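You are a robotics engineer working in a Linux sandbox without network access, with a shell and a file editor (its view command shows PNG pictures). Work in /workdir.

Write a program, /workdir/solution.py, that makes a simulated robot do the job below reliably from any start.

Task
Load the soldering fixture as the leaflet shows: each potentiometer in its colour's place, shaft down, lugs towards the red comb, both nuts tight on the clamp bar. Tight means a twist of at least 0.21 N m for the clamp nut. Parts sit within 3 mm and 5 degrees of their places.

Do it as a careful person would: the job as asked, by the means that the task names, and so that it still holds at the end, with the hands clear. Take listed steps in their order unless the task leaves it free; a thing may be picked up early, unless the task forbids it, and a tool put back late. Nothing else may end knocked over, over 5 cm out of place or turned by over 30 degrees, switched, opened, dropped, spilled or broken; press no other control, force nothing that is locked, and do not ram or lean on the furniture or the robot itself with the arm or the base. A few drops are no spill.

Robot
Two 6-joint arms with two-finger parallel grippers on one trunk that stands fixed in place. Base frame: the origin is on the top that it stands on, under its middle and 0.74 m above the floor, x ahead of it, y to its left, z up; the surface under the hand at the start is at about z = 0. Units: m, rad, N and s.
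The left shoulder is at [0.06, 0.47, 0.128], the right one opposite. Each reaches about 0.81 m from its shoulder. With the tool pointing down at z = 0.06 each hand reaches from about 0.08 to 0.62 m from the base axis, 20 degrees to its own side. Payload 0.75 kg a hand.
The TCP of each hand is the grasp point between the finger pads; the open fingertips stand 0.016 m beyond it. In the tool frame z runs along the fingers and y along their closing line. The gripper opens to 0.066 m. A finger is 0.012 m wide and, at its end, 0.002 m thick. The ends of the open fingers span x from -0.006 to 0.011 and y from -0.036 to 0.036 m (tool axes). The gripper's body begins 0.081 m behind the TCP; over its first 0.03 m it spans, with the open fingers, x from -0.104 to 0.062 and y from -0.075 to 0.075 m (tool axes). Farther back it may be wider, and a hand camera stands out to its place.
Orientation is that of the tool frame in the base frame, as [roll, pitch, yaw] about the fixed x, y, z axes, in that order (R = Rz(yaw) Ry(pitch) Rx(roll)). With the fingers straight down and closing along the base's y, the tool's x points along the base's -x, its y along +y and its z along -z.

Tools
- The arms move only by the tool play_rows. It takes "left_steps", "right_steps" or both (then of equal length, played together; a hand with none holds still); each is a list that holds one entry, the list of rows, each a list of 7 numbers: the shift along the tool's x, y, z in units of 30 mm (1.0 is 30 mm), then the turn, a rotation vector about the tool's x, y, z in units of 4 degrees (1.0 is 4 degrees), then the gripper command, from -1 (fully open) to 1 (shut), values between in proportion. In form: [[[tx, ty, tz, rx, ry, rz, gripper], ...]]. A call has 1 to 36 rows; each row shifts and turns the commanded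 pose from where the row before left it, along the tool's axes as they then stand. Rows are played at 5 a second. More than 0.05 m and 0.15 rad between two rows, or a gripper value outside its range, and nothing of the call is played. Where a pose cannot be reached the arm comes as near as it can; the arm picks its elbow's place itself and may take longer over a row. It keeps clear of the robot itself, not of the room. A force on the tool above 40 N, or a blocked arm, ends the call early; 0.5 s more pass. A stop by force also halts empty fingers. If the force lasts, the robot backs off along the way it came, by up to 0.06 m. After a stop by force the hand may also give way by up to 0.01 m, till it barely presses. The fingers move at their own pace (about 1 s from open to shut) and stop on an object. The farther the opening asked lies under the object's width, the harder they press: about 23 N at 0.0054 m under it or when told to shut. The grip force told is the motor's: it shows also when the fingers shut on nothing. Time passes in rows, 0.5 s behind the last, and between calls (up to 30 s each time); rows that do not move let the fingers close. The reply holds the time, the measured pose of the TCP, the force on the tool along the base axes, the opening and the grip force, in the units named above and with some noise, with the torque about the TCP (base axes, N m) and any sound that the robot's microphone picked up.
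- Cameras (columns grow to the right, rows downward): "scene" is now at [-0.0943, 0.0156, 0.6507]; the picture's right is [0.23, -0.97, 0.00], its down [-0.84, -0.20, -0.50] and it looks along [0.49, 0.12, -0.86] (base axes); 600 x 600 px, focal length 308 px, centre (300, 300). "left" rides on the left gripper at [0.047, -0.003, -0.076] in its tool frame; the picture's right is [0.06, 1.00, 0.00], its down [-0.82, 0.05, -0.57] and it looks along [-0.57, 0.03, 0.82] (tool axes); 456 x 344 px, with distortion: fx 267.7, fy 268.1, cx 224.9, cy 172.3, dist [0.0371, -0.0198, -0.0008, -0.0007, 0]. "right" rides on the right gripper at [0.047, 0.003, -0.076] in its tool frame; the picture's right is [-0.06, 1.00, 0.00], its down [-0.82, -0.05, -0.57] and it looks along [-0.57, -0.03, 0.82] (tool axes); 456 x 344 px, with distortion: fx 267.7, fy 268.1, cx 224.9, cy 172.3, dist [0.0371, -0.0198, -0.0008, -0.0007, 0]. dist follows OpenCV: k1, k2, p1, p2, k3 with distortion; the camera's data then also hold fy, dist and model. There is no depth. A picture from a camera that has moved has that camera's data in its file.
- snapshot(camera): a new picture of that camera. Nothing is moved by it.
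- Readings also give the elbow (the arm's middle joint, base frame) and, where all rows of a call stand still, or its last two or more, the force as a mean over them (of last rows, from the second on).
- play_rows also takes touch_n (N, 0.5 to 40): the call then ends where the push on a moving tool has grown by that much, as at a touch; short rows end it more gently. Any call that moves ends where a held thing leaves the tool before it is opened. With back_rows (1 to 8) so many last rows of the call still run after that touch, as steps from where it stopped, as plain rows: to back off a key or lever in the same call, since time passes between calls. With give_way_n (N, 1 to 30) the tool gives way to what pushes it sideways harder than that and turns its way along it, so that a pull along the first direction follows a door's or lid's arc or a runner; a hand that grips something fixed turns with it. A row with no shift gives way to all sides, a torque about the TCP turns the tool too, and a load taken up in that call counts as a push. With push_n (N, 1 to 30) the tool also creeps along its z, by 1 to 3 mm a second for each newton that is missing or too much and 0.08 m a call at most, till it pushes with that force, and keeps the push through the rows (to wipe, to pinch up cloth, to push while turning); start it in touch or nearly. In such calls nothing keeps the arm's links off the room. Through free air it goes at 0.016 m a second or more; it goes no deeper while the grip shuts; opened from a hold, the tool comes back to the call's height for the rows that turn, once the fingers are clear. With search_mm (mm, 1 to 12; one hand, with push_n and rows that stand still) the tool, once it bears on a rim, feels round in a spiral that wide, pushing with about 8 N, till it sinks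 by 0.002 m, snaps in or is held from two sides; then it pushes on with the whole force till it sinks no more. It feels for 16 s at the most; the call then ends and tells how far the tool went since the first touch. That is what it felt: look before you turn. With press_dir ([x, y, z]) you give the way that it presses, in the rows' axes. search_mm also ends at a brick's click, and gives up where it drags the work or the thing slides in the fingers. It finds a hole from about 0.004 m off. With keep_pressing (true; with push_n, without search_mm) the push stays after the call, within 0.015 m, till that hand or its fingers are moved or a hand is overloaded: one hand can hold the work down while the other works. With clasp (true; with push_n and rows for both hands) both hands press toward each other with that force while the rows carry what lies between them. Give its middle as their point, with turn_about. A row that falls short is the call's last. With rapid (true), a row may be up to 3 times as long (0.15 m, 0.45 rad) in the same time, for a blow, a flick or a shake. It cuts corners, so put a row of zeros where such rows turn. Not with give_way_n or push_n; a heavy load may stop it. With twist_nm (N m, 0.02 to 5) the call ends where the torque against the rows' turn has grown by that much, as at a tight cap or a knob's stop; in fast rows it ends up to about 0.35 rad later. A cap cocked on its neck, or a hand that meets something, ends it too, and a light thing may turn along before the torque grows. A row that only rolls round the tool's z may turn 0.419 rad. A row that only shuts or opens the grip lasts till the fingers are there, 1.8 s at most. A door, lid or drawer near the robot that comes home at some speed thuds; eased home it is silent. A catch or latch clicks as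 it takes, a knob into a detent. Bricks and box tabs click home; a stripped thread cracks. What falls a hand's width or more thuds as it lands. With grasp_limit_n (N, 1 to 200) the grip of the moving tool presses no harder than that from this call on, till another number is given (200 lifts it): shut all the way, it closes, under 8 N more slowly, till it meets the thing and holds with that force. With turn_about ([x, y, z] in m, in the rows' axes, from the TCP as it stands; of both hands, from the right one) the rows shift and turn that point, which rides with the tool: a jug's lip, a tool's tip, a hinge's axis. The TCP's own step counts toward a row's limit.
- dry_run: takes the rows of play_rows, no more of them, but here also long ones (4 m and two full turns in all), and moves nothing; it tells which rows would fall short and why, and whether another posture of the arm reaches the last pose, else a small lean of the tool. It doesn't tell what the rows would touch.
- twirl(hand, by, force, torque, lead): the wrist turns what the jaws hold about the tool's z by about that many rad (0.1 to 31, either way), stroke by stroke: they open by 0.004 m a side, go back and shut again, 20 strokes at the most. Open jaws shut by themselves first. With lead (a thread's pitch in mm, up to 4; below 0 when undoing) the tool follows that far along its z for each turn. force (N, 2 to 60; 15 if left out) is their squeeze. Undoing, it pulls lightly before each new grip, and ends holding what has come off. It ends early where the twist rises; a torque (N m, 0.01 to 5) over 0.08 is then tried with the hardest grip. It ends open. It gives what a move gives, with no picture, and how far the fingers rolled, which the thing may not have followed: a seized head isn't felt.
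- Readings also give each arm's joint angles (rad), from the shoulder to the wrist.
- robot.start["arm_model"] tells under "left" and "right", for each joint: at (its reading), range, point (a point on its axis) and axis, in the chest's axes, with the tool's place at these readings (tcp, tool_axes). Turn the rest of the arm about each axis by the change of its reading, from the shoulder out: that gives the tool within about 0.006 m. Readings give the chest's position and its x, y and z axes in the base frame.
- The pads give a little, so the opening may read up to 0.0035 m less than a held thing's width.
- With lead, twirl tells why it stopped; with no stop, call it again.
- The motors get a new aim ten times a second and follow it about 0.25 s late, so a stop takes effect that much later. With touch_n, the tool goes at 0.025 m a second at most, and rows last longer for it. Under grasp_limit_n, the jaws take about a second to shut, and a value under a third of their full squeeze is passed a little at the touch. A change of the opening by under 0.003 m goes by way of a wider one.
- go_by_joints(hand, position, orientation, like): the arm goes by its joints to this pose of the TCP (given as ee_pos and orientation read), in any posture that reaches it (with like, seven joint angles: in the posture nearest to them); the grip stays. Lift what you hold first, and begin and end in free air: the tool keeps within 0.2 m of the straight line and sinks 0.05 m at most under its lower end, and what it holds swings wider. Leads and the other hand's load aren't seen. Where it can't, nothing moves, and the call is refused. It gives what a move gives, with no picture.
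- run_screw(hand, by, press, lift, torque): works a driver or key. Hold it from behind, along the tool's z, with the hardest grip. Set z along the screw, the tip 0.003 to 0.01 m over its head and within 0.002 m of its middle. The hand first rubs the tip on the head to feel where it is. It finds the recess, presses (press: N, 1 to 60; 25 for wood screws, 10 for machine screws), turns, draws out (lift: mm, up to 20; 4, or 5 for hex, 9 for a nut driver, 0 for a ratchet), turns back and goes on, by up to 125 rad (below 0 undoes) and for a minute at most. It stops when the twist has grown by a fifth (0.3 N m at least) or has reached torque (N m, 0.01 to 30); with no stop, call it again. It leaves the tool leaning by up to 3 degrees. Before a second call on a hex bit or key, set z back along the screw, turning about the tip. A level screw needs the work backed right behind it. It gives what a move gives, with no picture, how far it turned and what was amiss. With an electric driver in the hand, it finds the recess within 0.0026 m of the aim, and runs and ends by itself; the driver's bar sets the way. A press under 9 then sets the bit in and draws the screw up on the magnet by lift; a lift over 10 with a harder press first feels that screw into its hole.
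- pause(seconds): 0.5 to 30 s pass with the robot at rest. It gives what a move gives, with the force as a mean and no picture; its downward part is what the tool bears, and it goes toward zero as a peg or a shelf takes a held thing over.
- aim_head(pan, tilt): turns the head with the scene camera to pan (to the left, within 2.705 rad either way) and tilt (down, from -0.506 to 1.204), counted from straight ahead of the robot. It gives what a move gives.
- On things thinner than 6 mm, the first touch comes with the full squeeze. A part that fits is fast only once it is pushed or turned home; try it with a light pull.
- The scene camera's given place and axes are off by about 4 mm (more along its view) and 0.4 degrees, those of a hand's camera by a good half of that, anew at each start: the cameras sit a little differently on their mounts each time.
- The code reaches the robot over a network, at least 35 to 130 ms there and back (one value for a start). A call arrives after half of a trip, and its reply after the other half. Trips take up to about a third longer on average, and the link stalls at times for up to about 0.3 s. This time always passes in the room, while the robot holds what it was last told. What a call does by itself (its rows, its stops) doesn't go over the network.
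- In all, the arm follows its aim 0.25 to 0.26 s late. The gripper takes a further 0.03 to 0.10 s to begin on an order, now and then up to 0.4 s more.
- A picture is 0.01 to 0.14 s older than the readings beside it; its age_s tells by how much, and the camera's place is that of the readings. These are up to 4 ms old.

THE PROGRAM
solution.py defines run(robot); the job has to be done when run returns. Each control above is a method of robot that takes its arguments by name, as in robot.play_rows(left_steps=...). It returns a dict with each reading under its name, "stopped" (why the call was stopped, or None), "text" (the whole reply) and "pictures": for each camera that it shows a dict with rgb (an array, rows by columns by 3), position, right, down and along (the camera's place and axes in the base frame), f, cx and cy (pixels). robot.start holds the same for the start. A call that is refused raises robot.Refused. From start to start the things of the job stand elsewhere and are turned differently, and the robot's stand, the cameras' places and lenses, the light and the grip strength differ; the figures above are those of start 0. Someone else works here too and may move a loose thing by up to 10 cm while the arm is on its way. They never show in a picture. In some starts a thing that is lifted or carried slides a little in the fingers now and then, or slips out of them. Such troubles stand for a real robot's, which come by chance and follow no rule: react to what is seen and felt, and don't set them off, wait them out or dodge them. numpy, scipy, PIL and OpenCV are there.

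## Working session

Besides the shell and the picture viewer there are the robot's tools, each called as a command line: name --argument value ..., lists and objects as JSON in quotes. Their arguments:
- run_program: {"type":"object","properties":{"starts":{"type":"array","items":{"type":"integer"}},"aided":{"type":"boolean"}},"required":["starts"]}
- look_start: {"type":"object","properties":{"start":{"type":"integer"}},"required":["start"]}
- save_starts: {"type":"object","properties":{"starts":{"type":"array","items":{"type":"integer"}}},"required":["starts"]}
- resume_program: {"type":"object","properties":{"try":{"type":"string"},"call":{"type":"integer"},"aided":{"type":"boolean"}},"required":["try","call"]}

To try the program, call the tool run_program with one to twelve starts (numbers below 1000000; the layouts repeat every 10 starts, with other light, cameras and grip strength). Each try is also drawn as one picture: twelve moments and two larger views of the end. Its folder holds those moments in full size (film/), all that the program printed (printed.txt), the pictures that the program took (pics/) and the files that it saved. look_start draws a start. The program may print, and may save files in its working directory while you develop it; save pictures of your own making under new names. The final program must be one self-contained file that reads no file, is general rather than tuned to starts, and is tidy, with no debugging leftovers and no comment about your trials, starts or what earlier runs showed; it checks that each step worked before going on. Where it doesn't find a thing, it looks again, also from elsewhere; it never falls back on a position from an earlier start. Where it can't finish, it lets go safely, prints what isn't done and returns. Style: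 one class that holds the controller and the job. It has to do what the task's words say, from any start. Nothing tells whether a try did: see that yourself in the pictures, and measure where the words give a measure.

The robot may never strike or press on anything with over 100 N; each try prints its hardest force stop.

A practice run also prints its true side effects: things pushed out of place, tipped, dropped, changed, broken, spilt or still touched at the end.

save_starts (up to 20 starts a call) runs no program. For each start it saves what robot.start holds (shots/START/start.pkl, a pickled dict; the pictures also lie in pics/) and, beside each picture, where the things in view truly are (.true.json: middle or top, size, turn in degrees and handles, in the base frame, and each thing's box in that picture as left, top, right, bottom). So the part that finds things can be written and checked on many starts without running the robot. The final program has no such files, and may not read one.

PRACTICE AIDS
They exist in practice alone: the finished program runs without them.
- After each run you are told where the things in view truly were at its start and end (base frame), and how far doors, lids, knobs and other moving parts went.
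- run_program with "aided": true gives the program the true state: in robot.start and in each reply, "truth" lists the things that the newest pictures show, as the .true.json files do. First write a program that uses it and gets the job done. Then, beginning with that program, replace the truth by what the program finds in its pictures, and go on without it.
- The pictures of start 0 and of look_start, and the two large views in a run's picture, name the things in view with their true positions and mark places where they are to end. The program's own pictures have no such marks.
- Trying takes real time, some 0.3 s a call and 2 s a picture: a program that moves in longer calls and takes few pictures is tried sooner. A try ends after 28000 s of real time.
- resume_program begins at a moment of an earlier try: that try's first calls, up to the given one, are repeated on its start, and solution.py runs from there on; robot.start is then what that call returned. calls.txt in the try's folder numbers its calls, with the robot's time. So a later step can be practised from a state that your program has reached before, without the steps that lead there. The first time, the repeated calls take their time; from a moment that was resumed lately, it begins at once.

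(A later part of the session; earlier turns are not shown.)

run_program --starts '[11,12,13,14,17,19,15,20]' --aided true

```text
start 11: the program ran to its end; ended at 872 s after 422 calls; force stops 0; side effects: none; picture: runs/024_start11/film.png
truly, at the start (base frame, m): nest bar middle [0.224, -0.045, 0.013], turned 4.0 degrees; clamp bar middle [0.252, -0.11, 0.007], turned 0.0 degrees; lead comb middle [0.315, -0.159, 0.014], turned -4.0 degrees; green potentiometer middle [0.193, 0.241, 0.016], turned -79.0 degrees; green potentiometer middle [0.412, 0.235, 0.016], turned -93.0 degrees; blue potentiometer middle [0.292, 0.531, 0.016], turned 51.0 degrees; green potentiometer middle [0.197, 0.316, 0.016], turned 99.0 degrees; blue potentiometer middle [0.348, 0.576, 0.016], turned -82.0 degrees; blue potentiometer middle [0.154, 0.377, 0.016], turned 43.0 degrees; green potentiometer middle [0.199, 0.165, 0.016], turned -40.0 degrees; blue potentiometer middle [0.377, 0.332, 0.016], turned -28.0 degrees; clamp nut middle [0.375, 0.018, 0.008], turned -26.0 degrees; clamp nut middle [0.364, 0.128, 0.008], turned 135.0 degrees; thumb nut middle [0.403, -0.418, 0.008], turned 90.0 degrees; thumb nut middle [0.338, -0.418, 0.008], turned 90.0 degrees; spacer middle [0.273, -0.418, 0.017], turned 90.0 degrees
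truly, at the end (base frame, m): nest bar middle [0.299, 0.18, 0.025], turned -90.0 degrees; clamp bar middle [0.252, -0.11, 0.007], turned 0.0 degrees; lead comb middle [0.233, 0.18, 0.026], turned 90.0 degrees; green potentiometer middle [0.456, 0.262, 0.016], turned -87.0 degrees; green potentiometer middle [0.293, 0.289, 0.03], turned -91.0 degrees; blue potentiometer middle [0.194, 0.071, 0.008], turned 99.0 degrees; green potentiometer middle [0.042, 0.159, 0.014], turned -90.0 degrees; blue potentiometer middle [0.466, 0.49, 0.008], turned 19.0 degrees; blue potentiometer middle [0.154, 0.377, 0.016], turned 43.0 degrees; green potentiometer middle [0.293, 0.258, 0.03], turned -90.0 degrees; blue potentiometer middle [0.138, 0.174, 0.008], turned -116.0 degrees; clamp nut middle [0.375, 0.018, 0.008], turned -26.0 degrees; clamp nut middle [0.364, 0.128, 0.008], turned 135.0 degrees; potentiometer rack middle [0.288, 0.455, 0.012], turned -90.0 degrees; spacer middle [0.273, -0.418, 0.017], turned 90.0 degrees; thumb nut middle [0.338, -0.418, 0.008], turned 90.0 degrees
57s]   fit 207 ['left', 'left'] {'green 21': 0.87} dl -0.05 -0.00 -0.06 -0.00 0.02 0.00
[416 857s]   fit 208 ['left', 'left'] {'green 21': 0.9} dl 0.02 0.00 -0.02 0.00 0.00 0.00
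[416 857s] identify green 21 True 20.30 157.56 8.04 -69.19 69.04 -69.10
[416 857s] TRUTH green 21 est tilt 89.8 up [-0. -1.  0.] yaw -90 d [-5.72 -1.38  0.08] true 90 -90.0 [0.0, 0.028]
[416 857s] plan green 21 20.30 157.56 8.04 -69.19 69.04 -69.10 left grasp -0.00 -9.05 38.99 -97.52 97.52 45.48 seat 0.7
[416 857s]   route left 0.018 3 [ 59.26 157.71  45.2 ] [-1.17  0.23  2.12 -0.66  1.21 -0.86] 0.4
[417 864s]   glide l 15  dq [ 0.07  0.57 -1.51  5.48  1.54 -6.32] miss mm [ 0.61  0.48 -0.24] F [0.8, 0.1, 1.4]
[418 864s]   fit 209 ['left'] {'green 21': 0.5} dl 0.00 0.00 0.00 0.00 0.00 0.00
trouble: the green part has been moved
[418 864s] CHECKPOINT recover 418
[420 869s]   route left 0.018 2 [330. 420. 280.] [-0.19 -0.24  1.66  0.02  1.73 -0.25] 0.0
[421 872s]   glide l 13  dq [ 2.84 12.16 -3.35  1.25  0.5  -0.96] miss mm [ 2.41  0.61 -2.44] F [0.1, -0.3, -1.8]
[422 872s]   fit 210 ['scene'] {'plate': 0.98, 'rack': 0.99, 'nest': 0.72, 'comb': 0.85, 'clamp': 0.98, 'nut 9': 1.0, 'nut 10': 1.0}
[422 872s]   fit 211 ['scene'] {'clamp': 0.98}
[422 872s] SURVEY {'plate': [292.0, 178.0, -0.0], 'leaflet': [477.0, 185.0, -5.0], 'rack': [282.0, 454.0, 0.0], 'clamp': [245.0, -112.0, 0.0], 'nut 9': [358.0, 126.0, -0.0], 'nut 10': [369.0, 16.0, 0.0], 'blue 15': [461.0, 488.0, 0.0], 'blue 17': [177.0, 75.0, 0.0], 'green 21': [20.0, 158.0, 8.0], 'green 23': [447.0, 265.0, 34.0], 'blue 24': [128.0, 174.0, 0.0], 'blue 25': [143.0, 378.0, 0.0]}
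[422 872s] CHECKPOINT advance 4 422
[422 872s] plan green 23 447.32 265.23 33.67 120.63 -113.61 2.16 left grasp -0.00 -4.99 10.66 -7.85 7.85 89.75 spot 398.00 277.56 20.77 -0.00 -151.81 96.71 1.5
[422 872s]   route left 0.018 None [450.64 263.35  50.53] [-0.35  0.57  1.38 -0.28  1.44 -0.38] 0.6
[422 872s]   route left 0.009 None [450.64 263.35  50.53] [-0.35  0.57  1.38 -0.28  1.44 -0.38] 0.7
[422 872s]   route left 0.004 None [450.64 263.35  50.53] [-0.35  0.57  1.38 -0.28  1.44 -0.38] 0.9
trouble: the left arm has no clear way
Not done: the green potentiometer for place 4, the green potentiometer for place 7, the blue potentiometer for place 3, the blue potentiometer for place 5, the blue potentiometer for place 6, the blue potentiometer for place 8, the clamp bar, the left nut, the right nut, tightening the right nut, tightening the left nut
wall 21:50:10

start 12: the program ran to its end; ended at 837 s after 407 calls; force stops 0; side effects: none; picture: runs/024_start12/film.png
truly, at the start (base frame, m): nest bar middle [0.404, -0.125, 0.013], turned 0.0 degrees; clamp bar middle [0.349, -0.182, 0.007], turned -5.0 degrees; lead comb middle [0.34, -0.265, 0.014], turned 169.0 degrees; green potentiometer middle [0.335, 0.329, 0.016], turned -86.0 degrees; green potentiometer middle [0.198, 0.544, 0.016], turned -38.0 degrees; blue potentiometer middle [0.44, 0.184, 0.016], turned 149.0 degrees; green potentiometer middle [0.451, 0.461, 0.016], turned 59.0 degrees; blue potentiometer middle [0.162, 0.268, 0.016], turned 48.0 degrees; blue potentiometer middle [0.092, 0.336, 0.016], turned 16.0 degrees; green potentiometer middle [0.19, 0.143, 0.016], turned -56.0 degrees; blue potentiometer middle [0.43, 0.312, 0.016], turned 55.0 degrees; clamp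 nut middle [0.327, -0.067, 0.008], turned -106.0 degrees; clamp nut middle [0.395, 0.019, 0.008], turned -21.0 degrees; thumb nut middle [0.403, -0.468, 0.008], turned 90.0 degrees; thumb nut middle [0.338, -0.468, 0.008], turned 90.0 degrees; spacer middle [0.273, -0.468, 0.017], turned 90.0 degrees
truly, at the end (base frame, m): nest bar middle [0.299, 0.13, 0.025], turned -90.0 degrees; clamp bar middle [0.349, -0.182, 0.007], turned -5.0 degrees; lead comb middle [0.233, 0.13, 0.026], turned 90.0 degrees; green potentiometer middle [0.435, 0.508, 0.016], turned -91.0 degrees; green potentiometer middle [0.293, 0.207, 0.03], turned -90.0 degrees; blue potentiometer middle [0.411, 0.155, 0.008], turned 38.0 degrees; green potentiometer middle [0.293, 0.239, 0.03], turned -90.0 degrees; blue potentiometer middle [0.426, 0.234, 0.016], turned -3.0 degrees; blue potentiometer middle [0.092, 0.336, 0.016], turned 16.0 degrees; green potentiometer middle [0.137, 0.064, 0.008], turned 81.0 degrees; blue potentiometer middle [0.43, 0.312, 0.016], turned 55.0 degrees; clamp nut middle [0.327, -0.067, 0.008], turned -106.0 degrees; clamp nut middle [0.395, 0.019, 0.008], turned -21.0 degrees; dimmer board middle [0.308, -0.365, 0.029], turned 0.0 degrees; potentiometer rack middle [0.288, 0.405, 0.012], turned -90.0 degrees; spacer middle [0.273, -0.468, 0.017], turned 90.0 degrees
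 'blue 16': [403.0, 217.0, 0.0], 'blue 17': [383.0, 142.0, 0.0], 'blue 18': [82.0, 340.0, 0.0], 'blue 20': [415.0, 252.0, 0.0], 'green 23': [418.0, 509.0, 0.0], 'green 25': [406.0, 490.0, 0.0]}
[399 811s] CHECKPOINT advance 4 399
[399 811s]   route left 0.018 2 [125.66  54.95  74.22] [-1.39  0.3   1.69 -0.    1.15 -0.41] 0.0
[400 816s]   glide l 14  dq [-4.28 -3.99  3.27  2.69 -5.59 -8.17] miss mm [-1.24 -0.5   0.79] F [-0.2, -0.4, 1.4]
[401 816s]   fit 187 ['left'] {'plate': 0.99, 'clamp': 0.99, 'nut 10': 0.8, 'comb': 0.98} dl 0.23 -0.20 -0.23 0.21 0.02 0.01
[401 816s]   route left 0.018 3 [139.09  56.43  71.87] [-1.24  0.28  1.76 -0.29  1.07  1.45] 0.4
[402 822s]   glide l 20  dq [ 1.62  1.27 -5.1  -2.34 -0.92  7.78] miss mm [ 0.92 -1.71  1.  ] F [0.6, -0.7, 1.7]
[403 822s]   fit 188 ['left'] {} dl 0.00 0.00 0.00 0.00 0.00 0.00
[403 822s]   fit 189 ['left', 'left'] {'green 13': 0.75} dl -0.02 0.03 -0.10 -0.03 0.02 -0.01
[403 822s]   fit 190 ['left', 'left'] {'green 13': 0.64} dl -0.21 -0.10 -0.05 -0.00 -0.03 0.02
[403 822s]   fit 191 ['left', 'left'] {'green 13': 0.73} dl -0.17 0.00 0.05 -0.01 -0.03 0.00
[403 822s]   fit 192 ['left', 'left'] {'green 13': 0.76} dl -0.02 0.01 -0.10 -0.02 0.02 -0.00
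[403 822s]   fit 193 ['left', 'left'] {'green 13': 0.76} dl 0.17 -0.01 0.31 0.01 -0.02 0.01
[403 822s] identify green 13 True 121.85 77.85 8.12 70.76 -68.35 70.92
[403 822s] TRUTH green 13 est tilt 90.0 up [ 1. -0.  0.] yaw 175 d [-8.57 -1.92  0.13] true 90 81.0 [0.0, 0.017]
[403 822s] plan green 13 121.85 77.85 8.12 70.76 -68.35 70.92 left grasp 9.05 -0.00 38.99 -163.14 0.00 76.07 seat 0.6
[403 822s]   route left 0.018 3 [123.26  38.89  45.18] [-1.43  0.9   0.92  0.07  2.03  0.04] 0.3
[404 830s]   glide l 19  dq [-2.26 -6.09 11.9  -3.28 -5.17 -3.74] miss mm [-1.71  1.14  0.  ] F [-0.8, 6.1, -0.6]
[405 830s]   fit 194 ['left'] {'plate': 0.96, 'green 13': 0.57} dl 0.29 0.17 0.15 -0.06 0.06 0.04
trouble: the green part has been moved
[406 832s]   route left 0.018 2 [330. 420. 280.] [-0.17 -0.24  1.65 -0.    1.73 -0.24] 0.0
[407 836s]   glide l 16  dq [ 0.32  3.22 -6.9  -2.71  7.1   1.79] miss mm [ 0.05 -0.46  1.13] F [3.6, -0.3, 2.5]
Not done: the green potentiometer for place 4, the green potentiometer for place 7, the blue potentiometer for place 3, the blue potentiometer for place 5, the blue potentiometer for place 6, the blue potentiometer for place 8, the clamp bar, the left nut, the right nut, tightening the right nut, tightening the left nut
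wall 21:48:54

start 13: the program ran to its end; ended at 2018 s after 956 calls; force stops 0; side effects: none; picture: runs/024_start13/film.png
truly, at the start (base frame, m): nest bar middle [0.194, -0.091, 0.013], turned -179.0 degrees; clamp bar middle [0.132, -0.176, 0.007], turned -3.0 degrees; lead comb middle [0.291, -0.245, 0.014], turned 3.0 degrees; green potentiometer middle [0.552, 0.407, 0.016], turned 24.0 degrees; green potentiometer middle [0.308, 0.35, 0.02], turned 99.0 degrees; blue potentiometer middle [0.129, 0.078, 0.016], turned -98.0 degrees; green potentiometer middle [0.357, 0.516, 0.016], turned 78.0 degrees; blue potentiometer middle [0.381, 0.218, 0.016], turned -108.0 degrees; blue potentiometer middle [0.28, 0.299, 0.02], turned -148.0 degrees; green potentiometer middle [0.342, 0.291, 0.016], turned -17.0 degrees; blue potentiometer middle [0.133, 0.307, 0.016], turned 105.0 degrees; clamp nut middle [0.419, 0.29, 0.008], turned 19.0 degrees; clamp nut middle [0.399, -0.055, 0.008], turned 60.0 degrees; thumb nut middle [0.403, -0.468, 0.008], turned 90.0 degrees; thumb nut middle [0.338, -0.468, 0.008], turned 90.0 degrees; spacer middle [0.273, -0.468, 0.017], turned 90.0 degrees
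truly, at the end (base frame, m): nest bar middle [0.298, 0.13, 0.025], turned -90.0 degrees; clamp bar middle [0.062, 0.138, 0.007], turned -70.0 degrees; lead comb middle [0.233, 0.13, 0.026], turned -90.0 degrees; green potentiometer middle [0.292, 0.207, 0.03], turned -90.0 degrees; green potentiometer middle [0.292, 0.145, 0.03], turned -90.0 degrees; blue potentiometer middle [0.292, 0.114, 0.03], turned -90.0 degrees; green potentiometer middle [0.293, 0.238, 0.03], turned -91.0 degrees; blue potentiometer middle [0.349, 0.199, 0.008], turned 94.0 degrees; blue potentiometer middle [0.292, 0.084, 0.03], turned -91.0 degrees; green potentiometer middle [0.292, 0.052, 0.03], turned -90.0 degrees; blue potentiometer middle [0.293, 0.176, 0.03], turned -90.0 degrees; clamp nut middle [0.419, 0.29, 0.008], turned 19.0 degrees; clamp nut middle [0.399, -0.055, 0.008], turned 60.0 degrees; dimmer board middle [0.308, -0.365, 0.029], turned 0.0 degrees; potentiometer rack middle [0.288, 0.405, 0.012], turned -90.0 degrees; thumb nut middle [0.338, -0.468, 0.008], turned 90.0 degrees
 blue potentiometer for place 8 to its place
[950 2002s] CHECKPOINT recover 950
[952 2007s]   fit 488 ['scene'] {'plate': 0.98, 'rack': 0.99, 'nest': 0.51, 'comb': 0.78, 'clamp': 0.99, 'nut 9': 1.0, 'nut 10': 1.0}
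[952 2007s]   fit 489 ['scene'] {'clamp': 0.98}
[952 2007s] SURVEY {'plate': [287.0, 126.0, -0.0], 'leaflet': [466.0, 137.0, -3.0], 'rack': [277.0, 402.0, 0.0], 'clamp': [51.0, 135.0, 0.0], 'nut 9': [387.0, -59.0, 0.0], 'nut 10': [408.0, 287.0, 0.0], 'blue 29': [337.0, 207.0, 8.0]}
[952 2007s] CHECKPOINT advance 9 952
[952 2007s] plan blue 29 () False 0.5
[952 2007s] plan blue 29 ['nut 10'] False 0.5
[952 2007s] plan blue 29 ['nut 10', 'nut 9'] False 0.5
[952 2007s] plan blue 29 ['nut 10', 'nut 9', 'clamp'] False 0.5
trouble: no hand can bring the blue potentiometer for place 8 to its place
[952 2007s] CHECKPOINT recover 952
[954 2012s]   fit 490 ['scene'] {'plate': 0.98, 'rack': 0.99, 'nest': 0.51, 'comb': 0.78, 'clamp': 0.99, 'nut 9': 1.0, 'nut 10': 1.0}
[954 2012s]   fit 491 ['scene'] {'clamp': 0.98}
[954 2012s] SURVEY {'plate': [287.0, 126.0, -0.0], 'leaflet': [466.0, 137.0, -3.0], 'rack': [277.0, 402.0, 0.0], 'clamp': [51.0, 135.0, 0.0], 'nut 9': [387.0, -59.0, 0.0], 'nut 10': [408.0, 287.0, 0.0], 'blue 29': [337.0, 207.0, 8.0]}
[954 2012s] CHECKPOINT advance 9 954
[954 2012s] plan blue 29 () False 0.5
[954 2012s] plan blue 29 ['nut 10'] False 0.5
[954 2012s] plan blue 29 ['nut 10', 'nut 9'] False 0.5
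[954 2012s] plan blue 29 ['nut 10', 'nut 9', 'clamp'] False 0.5
trouble: no hand can bring the blue potentiometer for place 8 to its place
[954 2012s] CHECKPOINT recover 954
[956 2017s]   fit 492 ['scene'] {'plate': 0.97, 'rack': 0.99, 'nest': 0.51, 'comb': 0.72, 'clamp': 0.98, 'nut 9': 1.0, 'nut 10': 1.0}
[956 2017s]   fit 493 ['scene'] {'clamp': 0.98}
[956 2017s] SURVEY {'plate': [287.0, 126.0, -0.0], 'leaflet': [466.0, 137.0, -3.0], 'rack': [277.0, 402.0, 0.0], 'clamp': [51.0, 135.0, 0.0], 'nut 9': [387.0, -59.0, 0.0], 'nut 10': [408.0, 287.0, 0.0], 'blue 29': [337.0, 207.0, 8.0]}
[956 2017s] CHECKPOINT advance 9 956
[956 2017s] plan blue 29 () False 0.5
[956 2017s] plan blue 29 ['nut 10'] False 0.5
[956 2017s] plan blue 29 ['nut 10', 'nut 9'] False 0.5
[956 2017s] plan blue 29 ['nut 10', 'nut 9', 'clamp'] False 0.5
trouble: no hand can bring the blue potentiometer for place 8 to its place
Not done: the blue potentiometer for place 8, the clamp bar, the left nut, the right nut, tightening the right nut, tightening the left nut
wall 22:13:54

start 14: the program ran to its end; ended at 661 s after 305 calls; force stops 1, the hardest at 49 N; side effects: none; picture: runs/024_start14/film.png
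truly, at the start (base frame, m): nest bar middle [0.339, -0.12, 0.013], turned 2.0 degrees; clamp bar middle [0.272, -0.066, 0.007], turned 2.0 degrees; lead comb middle [0.306, -0.244, 0.014], turned 12.0 degrees; green potentiometer middle [0.344, 0.346, 0.016], turned -176.0 degrees; green potentiometer middle [0.191, 0.301, 0.016], turned 46.0 degrees; blue potentiometer middle [0.255, 0.105, 0.016], turned 8.0 degrees; green potentiometer middle [0.439, 0.493, 0.016], turned 122.0 degrees; blue potentiometer middle [0.323, 0.327, 0.016], turned -72.0 degrees; blue potentiometer middle [0.445, 0.282, 0.016], turned -66.0 degrees; green potentiometer middle [0.432, 0.229, 0.016], turned -100.0 degrees; blue potentiometer middle [0.472, 0.125, 0.016], turned -5.0 degrees; clamp nut middle [0.423, 0.097, 0.008], turned 33.0 degrees; clamp nut middle [0.17, 0.2, 0.008], turned -111.0 degrees; thumb nut middle [0.388, -0.468, 0.008], turned 90.0 degrees; spacer middle [0.323, -0.468, 0.017], turned 90.0 degrees; thumb nut middle [0.453, -0.468, 0.008], turned 90.0 degrees
truly, at the end (base frame, m): nest bar middle [0.348, 0.129, 0.025], turned -90.0 degrees; clamp bar middle [0.272, -0.066, 0.007], turned 2.0 degrees; lead comb middle [0.283, 0.13, 0.026], turned -90.0 degrees; green potentiometer middle [0.342, 0.207, 0.03], turned -90.0 degrees; green potentiometer middle [0.343, 0.238, 0.03], turned -90.0 degrees; blue potentiometer middle [0.255, 0.105, 0.016], turned 8.0 degrees; green potentiometer middle [0.499, 0.514, 0.016], turned -10.0 degrees; blue potentiometer middle [0.468, 0.38, 0.016], turned -90.0 degrees; blue potentiometer middle [0.442, 0.281, 0.008], turned -65.0 degrees; green potentiometer middle [0.513, 0.483, 0.008], turned 49.0 degrees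; blue potentiometer middle [0.472, 0.125, 0.016], turned -5.0 degrees; clamp nut middle [0.423, 0.097, 0.008], turned 33.0 degrees; clamp nut middle [0.17, 0.2, 0.008], turned -111.0 degrees; spacer middle [0.323, -0.468, 0.017], turned 90.0 degrees; dimmer board middle [0.358, -0.365, 0.029], turned 0.0 degrees; potentiometer rack middle [0.285, 0.447, 0.012], turned -70.0 degrees
'] {'plate': 0.95, 'rack': 0.99, 'nest': 0.69, 'comb': 0.72, 'clamp': 0.94, 'nut 9': 1.0, 'nut 10': 1.0}
[303 649s]   fit 147 ['scene'] {'clamp': 0.9}
[303 649s] SURVEY {'plate': [344.0, 135.0, 0.0], 'leaflet': [534.0, 138.0, -6.0], 'rack': [281.0, 453.0, 0.0], 'clamp': [267.0, -61.0, 0.0], 'blue 6': [467.0, 132.0, 0.0], 'blue 7': [470.0, 385.0, 0.0], 'blue 8': [249.0, 117.0, -0.0], 'nut 9': [419.0, 102.0, -0.0], 'nut 10': [166.0, 206.0, 0.0], 'green 14': [495.0, 514.0, 32.0]}
[303 649s] CHECKPOINT advance 4 303
[303 649s] plan green 14 () False 1.7
[303 649s] plan green 14 ['nut 9'] False 1.4
[303 649s] plan green 14 ['nut 9', 'blue 8'] False 1.4
[303 649s] plan green 14 ['nut 9', 'blue 8', 'blue 6'] False 1.4
[303 649s] plan green 14 ['nut 9', 'blue 8', 'blue 6', 'blue 7'] False 1.5
[303 649s] plan green 14 ['nut 9', 'blue 8', 'blue 6', 'blue 7', 'nut 10'] False 1.3
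[303 649s] plan green 14 ['nut 9', 'blue 8', 'blue 6', 'blue 7', 'nut 10', 'clamp'] False 1.3
trouble: no hand can bring the green potentiometer for place 4 to its place
[303 649s] CHECKPOINT recover 303
[305 661s]   fit 148 ['scene'] {'plate': 0.95, 'rack': 0.99, 'nest': 0.7, 'comb': 0.72, 'clamp': 0.92, 'nut 9': 1.0, 'nut 10': 1.0}
[305 661s]   fit 149 ['scene'] {'clamp': 0.91}
[305 661s] SURVEY {'plate': [344.0, 135.0, 0.0], 'leaflet': [534.0, 138.0, -6.0], 'rack': [281.0, 453.0, 0.0], 'clamp': [267.0, -61.0, 0.0], 'blue 6': [467.0, 132.0, 0.0], 'blue 7': [470.0, 385.0, 0.0], 'blue 8': [249.0, 117.0, -0.0], 'nut 9': [419.0, 102.0, -0.0], 'nut 10': [166.0, 206.0, 0.0], 'green 14': [495.0, 514.0, 32.0]}
[305 661s] CHECKPOINT advance 4 305
[305 661s] plan green 14 () False 1.8
[305 661s] plan green 14 ['nut 9'] False 1.6
[305 661s] plan green 14 ['nut 9', 'blue 8'] False 2.8
[305 661s] plan green 14 ['nut 9', 'blue 8', 'blue 6'] False 1.4
[305 661s] plan green 14 ['nut 9', 'blue 8', 'blue 6', 'blue 7'] False 1.9
[305 661s] plan green 14 ['nut 9', 'blue 8', 'blue 6', 'blue 7', 'nut 10'] False 2.6
[305 661s] plan green 14 ['nut 9', 'blue 8', 'blue 6', 'blue 7', 'nut 10', 'clamp'] False 2.5
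trouble: no hand can bring the green potentiometer for place 4 to its place
Not done: the green potentiometer for place 4, the green potentiometer for place 7, the blue potentiometer for place 3, the blue potentiometer for place 5, the blue potentiometer for place 6, the blue potentiometer for place 8, the clamp bar, the left nut, the right nut, tightening the right nut, tightening the left nut
wall 21:45:30

start 17: the program ran to its end; ended at 720 s after 358 calls; force stops 0; side effects: row pot3 is still touched; picture: runs/024_start17/film.png
truly, at the start (base frame, m): nest bar middle [0.306, -0.049, 0.013], turned -6.0 degrees; clamp bar middle [0.36, -0.114, 0.007], turned -2.0 degrees; lead comb middle [0.367, -0.156, 0.014], turned 1.0 degrees; green potentiometer middle [0.437, 0.322, 0.016], turned 146.0 degrees; green potentiometer middle [0.193, 0.469, 0.016], turned -24.0 degrees; blue potentiometer middle [0.492, 0.278, 0.016], turned 9.0 degrees; green potentiometer middle [0.227, 0.565, 0.016], turned 143.0 degrees; blue potentiometer middle [0.462, 0.448, 0.016], turned 77.0 degrees; blue potentiometer middle [0.47, 0.191, 0.016], turned -147.0 degrees; green potentiometer middle [0.166, 0.33, 0.016], turned 102.0 degrees; blue potentiometer middle [0.507, 0.511, 0.016], turned 135.0 degrees; clamp nut middle [0.15, 0.171, 0.008], turned 57.0 degrees; clamp nut middle [0.365, -0.223, 0.008], turned 153.0 degrees; thumb nut middle [0.388, -0.418, 0.008], turned 90.0 degrees; spacer middle [0.323, -0.418, 0.017], turned 90.0 degrees; thumb nut middle [0.453, -0.418, 0.008], turned 90.0 degrees
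truly, at the end (base frame, m): nest bar middle [0.349, 0.18, 0.025], turned -90.0 degrees; clamp bar middle [0.36, -0.114, 0.007], turned -2.0 degrees; lead comb middle [0.283, 0.18, 0.026], turned -90.0 degrees; green potentiometer middle [-0.008, 0.156, 0.014], turned -106.0 degrees; green potentiometer middle [0.027, 0.149, 0.008], turned 169.0 degrees; blue potentiometer middle [0.55, 0.466, 0.008], turned 42.0 degrees; green potentiometer middle [0.32, 0.418, 0.262], turned 180.0 degrees; blue potentiometer middle [0.459, 0.159, 0.016], turned -153.0 degrees; blue potentiometer middle [0.47, 0.191, 0.008], turned -176.0 degrees; green potentiometer middle [0.343, 0.289, 0.03], turned -90.0 degrees; blue potentiometer middle [0.505, 0.202, 0.016], turned 155.0 degrees; clamp nut middle [0.15, 0.171, 0.008], turned 57.0 degrees; clamp nut middle [0.365, -0.223, 0.008], turned 153.0 degrees; potentiometer rack middle [0.338, 0.455, 0.012], turned -90.0 degrees; spacer middle [0.323, -0.418, 0.017], turned 90.0 degrees; spacer middle [0.258, -0.418, 0.017], turned 90.0 degrees
.4, 1.5]
[332 673s]  settled -0.36 -0.15 -0.23 0.29 -0.13 0.09
[333 675s]   grip left 0 0.0155 32.6
[334 677s]   glide l 5  dq [-0.77  7.5  -3.17  0.54  2.97  3.47] miss mm [-0.27 -0.04 -1.4 ] F [0.3, -0.1, -2.4]
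[334 677s]   route left 0.018 4 [446.   321.06  51.13] [-0.39  0.33  1.72  0.03  1.08  1.19] 1.1
[335 684s]   glide l 26  dq [-1.4  -3.07  5.12  6.36 -3.79 -7.55] miss mm [-0.48  0.77 -0.07] F [0.1, -0.1, 1.8]
[336 684s]   fit 155 ['left'] {'plate': 0.78, 'green 11': 0.46} dl 1.87 0.06 0.46 -0.04 0.11 0.14 | in hand 0.00 0.00 0.00 0.00 0.00 0.00
[336 684s]   fit 156 ['left'] {'green 11': 0.59} dl 0.00 -0.00 -0.01 0.00 0.00 -0.00 | in hand 7.69 0.06 -2.12 0.11 -2.68 -0.01
[337 686s]   glide l 5  dq [ -2.15 -10.69  -5.56  -0.23   8.6   -2.35] miss mm [ 0.92 -1.4   5.93] F [-3.6, 0.6, 14.0]
[337 686s]  settled 6.83 -0.97 1.42 -0.00 0.18 0.39
[338 687s]   glide l 5 touch dq [ -3.97 -21.78  -4.5   -5.77   4.51  -3.65] miss mm [ 1.9  -3.54 10.42] F [-5.6, -0.9, 18.1]
[338 687s]  touched green 11 10.00 -1.94 3.63 0.16 0.72 1.05 z 16.8 push 18.1
trouble: the green part met something on its way down
[338 687s] CHECKPOINT recover 338
trouble: there is no free spot to set a part down
[340 692s] CHECKPOINT recover 340
trouble: there is no free spot to set a part down
[342 695s] CHECKPOINT recover 342
trouble: there is no free spot to set a part down
[344 698s] CHECKPOINT recover 344
trouble: there is no free spot to set a part down
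[346 701s] CHECKPOINT recover 346
trouble: there is no free spot to set a part down
[348 703s] CHECKPOINT recover 348
trouble: there is no free spot to set a part down
[350 706s] CHECKPOINT recover 350
trouble: there is no free spot to set a part down
[352 709s] CHECKPOINT recover 352
trouble: there is no free spot to set a part down
[354 712s] CHECKPOINT recover 354
trouble: there is no free spot to set a part down
trouble: there is no free spot to set a part down
[357 716s]   route left 0.018 2 [330. 420. 280.] [-0.22 -0.24  1.66  0.03  1.71 -0.21] 0.1
[358 720s]   glide l 15  dq [-4.    3.8  -1.49  1.6   1.32  0.57] miss mm [ 0.37 -0.91 -0.63] F [3.1, -0.7, 0.7]
Not done: the green potentiometer for place 2, the green potentiometer for place 4, the green potentiometer for place 7, the blue potentiometer for place 3, the blue potentiometer for place 5, the blue potentiometer for place 6, the blue potentiometer for place 8, the clamp bar, the left nut, the right nut, tightening the right nut, tightening the left nut
wall 21:46:15

start 19: the program ran to its end; ended at 1327 s after 668 calls; force stops 0; side effects: none; picture: runs/024_start19/film.png
truly, at the start (base frame, m): nest bar middle [0.259, -0.085, 0.013], turned -12.0 degrees; clamp bar middle [0.244, -0.18, 0.007], turned -8.0 degrees; lead comb middle [0.285, -0.262, 0.014], turned -2.0 degrees; green potentiometer middle [0.254, 0.522, 0.016], turned 112.0 degrees; green potentiometer middle [0.556, 0.381, 0.016], turned -153.0 degrees; blue potentiometer middle [0.417, 0.258, 0.016], turned -105.0 degrees; green potentiometer middle [0.4, 0.188, 0.016], turned 15.0 degrees; blue potentiometer middle [0.31, 0.472, 0.016], turned -8.0 degrees; blue potentiometer middle [0.164, 0.118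, 0.016], turned 121.0 degrees; green potentiometer middle [0.409, 0.496, 0.016], turned 20.0 degrees; blue potentiometer middle [0.461, 0.257, 0.016], turned -18.0 degrees; clamp nut middle [0.455, 0.322, 0.008], turned -88.0 degrees; clamp nut middle [0.472, 0.104, 0.008], turned -176.0 degrees; thumb nut middle [0.388, -0.468, 0.008], turned 90.0 degrees; spacer middle [0.323, -0.468, 0.017], turned 90.0 degrees; thumb nut middle [0.453, -0.468, 0.008], turned 90.0 degrees
truly, at the end (base frame, m): nest bar middle [0.349, 0.129, 0.025], turned -90.0 degrees; clamp bar middle [0.244, -0.18, 0.007], turned -8.0 degrees; lead comb middle [0.283, 0.13, 0.026], turned -90.0 degrees; green potentiometer middle [0.176, 0.585, 0.016], turned -7.0 degrees; green potentiometer middle [0.343, 0.207, 0.03], turned -90.0 degrees; blue potentiometer middle [0.417, 0.258, 0.016], turned -105.0 degrees; green potentiometer middle [0.343, 0.145, 0.03], turned -90.0 degrees; blue potentiometer middle [0.31, 0.472, 0.016], turned -8.0 degrees; blue potentiometer middle [0.182, 0.182, 0.016], turned -49.0 degrees; green potentiometer middle [0.343, 0.238, 0.03], turned -90.0 degrees; blue potentiometer middle [0.461, 0.257, 0.016], turned -18.0 degrees; clamp nut middle [0.455, 0.322, 0.008], turned -88.0 degrees; clamp nut middle [0.472, 0.104, 0.008], turned -176.0 degrees; dimmer board middle [0.358, -0.365, 0.029], turned 0.0 degrees; spacer middle [0.323, -0.468, 0.017], turned 90.0 degrees; potentiometer rack middle [0.338, 0.405, 0.012], turned -90.0 degrees
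] 0.0
[657 1305s]   glide l 7  dq [ 5.09 -0.51  1.81 -1.76  2.88  5.66] miss mm [ 1.09  1.26 -0.37] F [-0.4, 2.9, -0.7]
[658 1305s]   fit 362 ['left'] {'plate': 0.7, 'nest': 0.91, 'comb': 0.9, 'clamp': 0.96, 'nut 9': 0.87, 'green 39': 1.0, 'nut 58': 0.23} dl 0.30 0.25 -0.14 0.03 -0.01 -0.03
[658 1305s]   fit 363 ['left'] {'nut 59': 0.25} dl 0.00 0.00 0.00 0.00 0.00 0.00
[658 1305s]   route left 0.018 2 [428.22  93.75 199.95] [-0.79  0.67  0.64 -0.03  1.81 -0.82] 0.0
[659 1309s]   glide l 11  dq [ -5.66   9.51 -22.81  -0.93  14.48  -4.46] miss mm [-1.87 -2.6   1.61] F [-2.3, 3.2, -1.9]
[660 1309s]   fit 364 ['left'] {'plate': 0.97, 'nut 9': 1.0, 'nut 10': 1.0} dl 0.17 -0.39 -0.37 0.00 0.02 -0.02
[660 1309s]   route left 0.018 2 [330. 420. 280.] [-0.17 -0.28  1.7  -0.04  1.71 -0.2 ] 0.0
[661 1312s]   glide l 11  dq [ -8.97   1.04   6.06  -4.2   -7.67 -10.68] miss mm [ 0.13 -3.34 -2.08] F [2.8, -1.0, 2.1]
[661 1312s]   route right 0.018 2 [139.31 -51.89 199.94] [ 1.38  0.23  1.36 -0.01  1.56  1.91] 0.0
[662 1316s]   glide r 15  dq [ 0.98  3.69 -2.27 -2.2   1.32  1.27] miss mm [ 0.11  0.46 -0.89] F [-0.6, -5.0, -2.1]
[663 1316s]   fit 365 ['right'] {'plate': 1.0, 'comb': 0.95, 'clamp': 0.95, 'nut 58': 0.3} dr 0.42 0.61 0.19 -0.06 -0.02 -0.03
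[663 1316s]   route right 0.018 2 [ 379.86 -106.31  199.91] [ 0.85  0.47  1.   -0.01  1.69  0.33] 0.0
[664 1320s]   glide r 14  dq [ 2.37 -1.58  2.28  1.    5.67  2.94] miss mm [-2.09 -0.33  0.1 ] F [-4.9, -5.0, -3.4]
[665 1320s]   fit 366 ['right'] {'plate': 1.0, 'nest': 0.86, 'comb': 0.73, 'clamp': 0.94, 'nut 9': 1.0} dr -0.06 0.11 -0.40 -0.00 0.04 0.07
[665 1320s]   route right 0.018 2 [ 214.69 -219.07  199.91] [ 1.02 -0.2   1.89 -0.01  1.47  1.02] 0.0
[666 1324s]   glide r 9  dq [-4.59 -0.   -5.61 -2.6   2.63 -8.5 ] miss mm [ 2.   -0.35  1.67] F [2.0, 2.9, 0.6]
[667 1324s]   fit 367 ['right'] {'plate': 1.0, 'clamp': 0.93, 'nut 58': 0.18} dr -0.33 0.49 0.41 -0.01 -0.03 -0.07
trouble: no loose green part is in sight
[667 1324s]   route right 0.018 2 [ 330. -420.  280.] [ 0.18 -0.26  1.67 -0.01  1.75  0.19] 0.0
[668 1327s]   glide r 9  dq [  3.02  -3.59  12.52   4.68 -12.74   3.11] miss mm [-0.24  1.75 -2.71] F [0.1, 1.1, -2.1]
Not done: the green potentiometer for place 7, the blue potentiometer for place 3, the blue potentiometer for place 5, the blue potentiometer for place 6, the blue potentiometer for place 8, the clamp bar, the left nut, the right nut, tightening the right nut, tightening the left nut
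wall 21:58:19

start 15: the program ran to its end; ended at 842 s after 391 calls; force stops 0; side effects: none; picture: runs/024_start15/film.png
truly, at the start (base frame, m): nest bar middle [0.321, -0.101, 0.013], turned -3.0 degrees; clamp bar middle [0.33, -0.146, 0.007], turned -180.0 degrees; lead comb middle [0.36, -0.234, 0.014], turned 24.0 degrees; green potentiometer middle [0.179, 0.236, 0.016], turned -158.0 degrees; green potentiometer middle [0.341, 0.517, 0.016], turned -62.0 degrees; blue potentiometer middle [0.448, 0.172, 0.016], turned 20.0 degrees; green potentiometer middle [0.35, 0.308, 0.016], turned 143.0 degrees; blue potentiometer middle [0.173, 0.3, 0.016], turned -22.0 degrees; blue potentiometer middle [0.476, 0.366, 0.016], turned 170.0 degrees; green potentiometer middle [0.387, 0.034, 0.016], turned -58.0 degrees; blue potentiometer middle [0.399, 0.113, 0.016], turned -57.0 degrees; clamp nut middle [0.168, 0.129, 0.008], turned -9.0 degrees; clamp nut middle [0.471, 0.062, 0.008], turned -13.0 degrees; potentiometer rack middle [0.338, 0.405, 0.012], turned -90.0 degrees; dimmer board middle [0.358, -0.365, 0.029], turned 0.0 degrees; fixture leaflet middle [0.626, 0.146, 0.133], turned -91.0 degrees
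truly, at the end (base frame, m): nest bar middle [0.348, 0.129, 0.025], turned -90.0 degrees; clamp bar middle [0.33, -0.146, 0.007], turned -180.0 degrees; lead comb middle [0.283, 0.13, 0.026], turned -90.0 degrees; green potentiometer middle [0.51, 0.534, 0.008], turned 1.0 degrees; green potentiometer middle [0.509, 0.179, 0.016], turned -91.0 degrees; blue potentiometer middle [0.448, 0.172, 0.016], turned 20.0 degrees; green potentiometer middle [0.342, 0.237, 0.03], turned -90.0 degrees; blue potentiometer middle [0.096, 0.137, 0.016], turned -69.0 degrees; blue potentiometer middle [0.557, 0.396, 0.016], turned -118.0 degrees; green potentiometer middle [0.462, 0.277, 0.014], turned 180.0 degrees; blue potentiometer middle [0.057, 0.231, 0.016], turned 69.0 degrees; clamp nut middle [0.168, 0.129, 0.008], turned -9.0 degrees; clamp nut middle [0.471, 0.062, 0.008], turned -13.0 degrees; potentiometer rack middle [0.338, 0.405, 0.012], turned -90.0 degrees; dimmer board middle [0.358, -0.365, 0.029], turned 0.0 degrees; spacer middle [0.323, -0.468, 0.017], turned 90.0 degrees
NT advance 3 389
[389 834s] plan green 14 () False 0.6
[389 834s] plan green 14 ['blue 17'] False 0.6
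[389 834s] plan green 14 ['blue 17', 'green 31'] False 0.5
[389 834s] plan green 14 ['blue 17', 'green 31', 'green 18'] False 0.5
[389 834s] plan green 14 ['blue 17', 'green 31', 'green 18', 'blue 16'] False 0.5
[389 834s] plan green 14 ['blue 17', 'green 31', 'green 18', 'blue 16', 'nut 9'] False 0.5
[389 834s] plan green 14 ['blue 17', 'green 31', 'green 18', 'blue 16', 'nut 9', 'nut 10'] False 0.5
[389 834s] plan green 14 ['blue 17', 'green 31', 'green 18', 'blue 16', 'nut 9', 'nut 10', 'blue 32'] False 0.5
[389 834s] plan green 14 ['blue 17', 'green 31', 'green 18', 'blue 16', 'nut 9', 'nut 10', 'blue 32', 'blue 33'] False 0.6
[389 834s] plan green 14 ['blue 17', 'green 31', 'green 18', 'blue 16', 'nut 9', 'nut 10', 'blue 32', 'blue 33', 'clamp'] False 0.5
trouble: no hand can bring the green potentiometer for place 2 to its place
[389 834s] CHECKPOINT recover 389
[391 842s]   fit 203 ['scene'] {'plate': 0.98, 'rack': 0.99, 'nest': 0.75, 'comb': 0.8, 'clamp': 0.98, 'nut 9': 1.0, 'nut 10': 1.0}
[391 842s]   fit 204 ['scene'] {'clamp': 0.97}
[391 842s] SURVEY {'plate': [345.0, 130.0, -0.0], 'leaflet': [527.0, 146.0, -3.0], 'rack': [334.0, 404.0, 0.0], 'clamp': [326.0, -146.0, -0.0], 'nut 9': [467.0, 61.0, 0.0], 'nut 10': [164.0, 129.0, 0.0], 'green 14': [493.0, 545.0, 8.0], 'blue 16': [530.0, 383.0, 0.0], 'blue 17': [443.0, 173.0, 0.0], 'green 18': [499.0, 179.0, 32.0], 'green 31': [458.0, 294.0, 9.0], 'blue 32': [80.0, 130.0, 0.0], 'blue 33': [53.0, 220.0, 0.0]}
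[391 842s] CHECKPOINT advance 3 391
[391 842s] plan green 18 499.29 179.43 32.21 -125.68 128.67 0.23 left grasp -0.00 -4.99 10.66 -7.85 7.85 89.75 spot 206.00 182.44 20.77 -115.00 -0.00 -0.00 1.5
[391 842s]   route left 0.018 None [504.28 179.35  49.54] [-0.51  0.84  0.85 -0.17  1.59 -0.54] 0.9
[391 842s]   route left 0.009 None [504.28 179.35  49.54] [-0.51  0.84  0.85 -0.17  1.59 -0.54] 1.0
[391 842s]   route left 0.004 None [504.28 179.35  49.54] [-0.51  0.84  0.85 -0.17  1.59 -0.54] 1.2
trouble: the left arm has no clear way
Not done: the green potentiometer for place 2, the green potentiometer for place 4, the green potentiometer for place 7, the blue potentiometer for place 3, the blue potentiometer for place 5, the blue potentiometer for place 6, the blue potentiometer for place 8, the clamp bar, the left nut, the right nut, tightening the right nut, tightening the left nut
wall 21:47:51

start 20: the program ran to its end; ended at 731 s after 347 calls; force stops 0; side effects: none; picture: runs/024_start20/film.png
truly, at the start (base frame, m): nest bar middle [0.205, -0.105, 0.013], turned -4.0 degrees; clamp bar middle [0.225, -0.197, 0.007], turned 13.0 degrees; lead comb middle [0.294, -0.278, 0.014], turned -177.0 degrees; green potentiometer middle [0.141, 0.342, 0.016], turned 21.0 degrees; green potentiometer middle [0.395, 0.313, 0.016], turned 61.0 degrees; blue potentiometer middle [0.352, 0.523, 0.016], turned 94.0 degrees; green potentiometer middle [0.389, 0.175, 0.016], turned 38.0 degrees; blue potentiometer middle [0.44, 0.332, 0.016], turned -13.0 degrees; blue potentiometer middle [0.343, 0.28, 0.016], turned 44.0 degrees; green potentiometer middle [0.247, 0.542, 0.016], turned 86.0 degrees; blue potentiometer middle [0.157, 0.233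, 0.016], turned -151.0 degrees; clamp nut middle [0.138, 0.082, 0.008], turned 68.0 degrees; clamp nut middle [0.377, 0.122, 0.008], turned 94.0 degrees; thumb nut middle [0.403, -0.468, 0.008], turned 90.0 degrees; thumb nut middle [0.338, -0.468, 0.008], turned 90.0 degrees; spacer middle [0.273, -0.468, 0.017], turned 90.0 degrees
truly, at the end (base frame, m): nest bar middle [0.299, 0.13, 0.025], turned -90.0 degrees; clamp bar middle [0.225, -0.197, 0.007], turned 13.0 degrees; lead comb middle [0.233, 0.13, 0.026], turned -90.0 degrees; green potentiometer middle [0.353, 0.17, 0.008], turned -58.0 degrees; green potentiometer middle [0.151, 0.166, 0.014], turned 0.0 degrees; blue potentiometer middle [0.068, 0.182, 0.014], turned -169.0 degrees; green potentiometer middle [0.446, 0.269, 0.016], turned -161.0 degrees; blue potentiometer middle [0.414, 0.499, 0.016], turned 156.0 degrees; blue potentiometer middle [0.49, 0.351, 0.014], turned 103.0 degrees; green potentiometer middle [0.356, 0.24, 0.016], turned -152.0 degrees; blue potentiometer middle [0.483, 0.39, 0.014], turned -72.0 degrees; clamp nut middle [0.138, 0.082, 0.008], turned 68.0 degrees; clamp nut middle [0.377, 0.122, 0.008], turned 94.0 degrees; dimmer board middle [0.308, -0.365, 0.029], turned 0.0 degrees; potentiometer rack middle [0.288, 0.405, 0.012], turned -90.0 degrees; spacer middle [0.273, -0.468, 0.017], turned 90.0 degrees
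the measured one']
trouble: the left arm stopped: stopped in row 8 (left hand): the arm was blocked (upper arm on something outside); the commanded pose is now the measured one
[338 714s] CHECKPOINT recover 338
   !! play_rows ['t: 717.1', 'the left upper arm leant on something, up to 59 N', 'hardest press of base, trunk or arm so far: 58 N', 'stops so far: 2', 'stopped in row 5 (left hand): the arm was blocked (upper arm on something outside); the commanded pose is now the measured one']
trouble: the left arm stopped: stopped in row 5 (left hand): the arm was blocked (upper arm on something outside); the commanded pose is now the measured one
[340 717s] CHECKPOINT recover 340
   !! play_rows ['t: 720.5', 'the left upper arm leant on something, up to 56 N', 'hardest press of base, trunk or arm so far: 58 N', 'stops so far: 3', 'stopped in row 5 (left hand): the arm was blocked (upper arm on something outside); the commanded pose is now the measured one']
trouble: the left arm stopped: stopped in row 5 (left hand): the arm was blocked (upper arm on something outside); the commanded pose is now the measured one
[342 720s] CHECKPOINT recover 342
   !! play_rows ['t: 724.2', 'the left upper arm leant on something, up to 45 N', 'hardest press of base, trunk or arm so far: 58 N', 'stops so far: 4', 'stopped in row 5 (left hand): the arm was blocked (upper arm on something outside); the commanded pose is now the measured one']
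trouble: the left arm stopped: stopped in row 5 (left hand): the arm was blocked (upper arm on something outside); the commanded pose is now the measured one
   !! go_by_joints ['t: 726.7', 'the left upper arm leant on something, up to 44 N', 'hardest press of base, trunk or arm so far: 58 N', 'stops so far: 5', 'stopped (left hand): the arm was blocked (upper arm on something outside); the commanded pose is now the measured one']
[346 727s]   route left 0.018 2 [330. 420. 280.] [-0.18 -0.23  1.65  0.04  1.76 -0.18] 0.1
[347 731s]   glide l 18  dq [-15.65   5.59  -7.67  -0.02   1.12 -11.21] miss mm [ 0.98 -4.78  0.66] F [-2.6, 0.8, -2.7]
Not done: the green potentiometer for place 1, the green potentiometer for place 2, the green potentiometer for place 4, the green potentiometer for place 7, the blue potentiometer for place 3, the blue potentiometer for place 5, the blue potentiometer for place 6, the blue potentiometer for place 8, the clamp bar, the left nut, the right nut, tightening the right nut, tightening the left nut
wall 21:46:16
```

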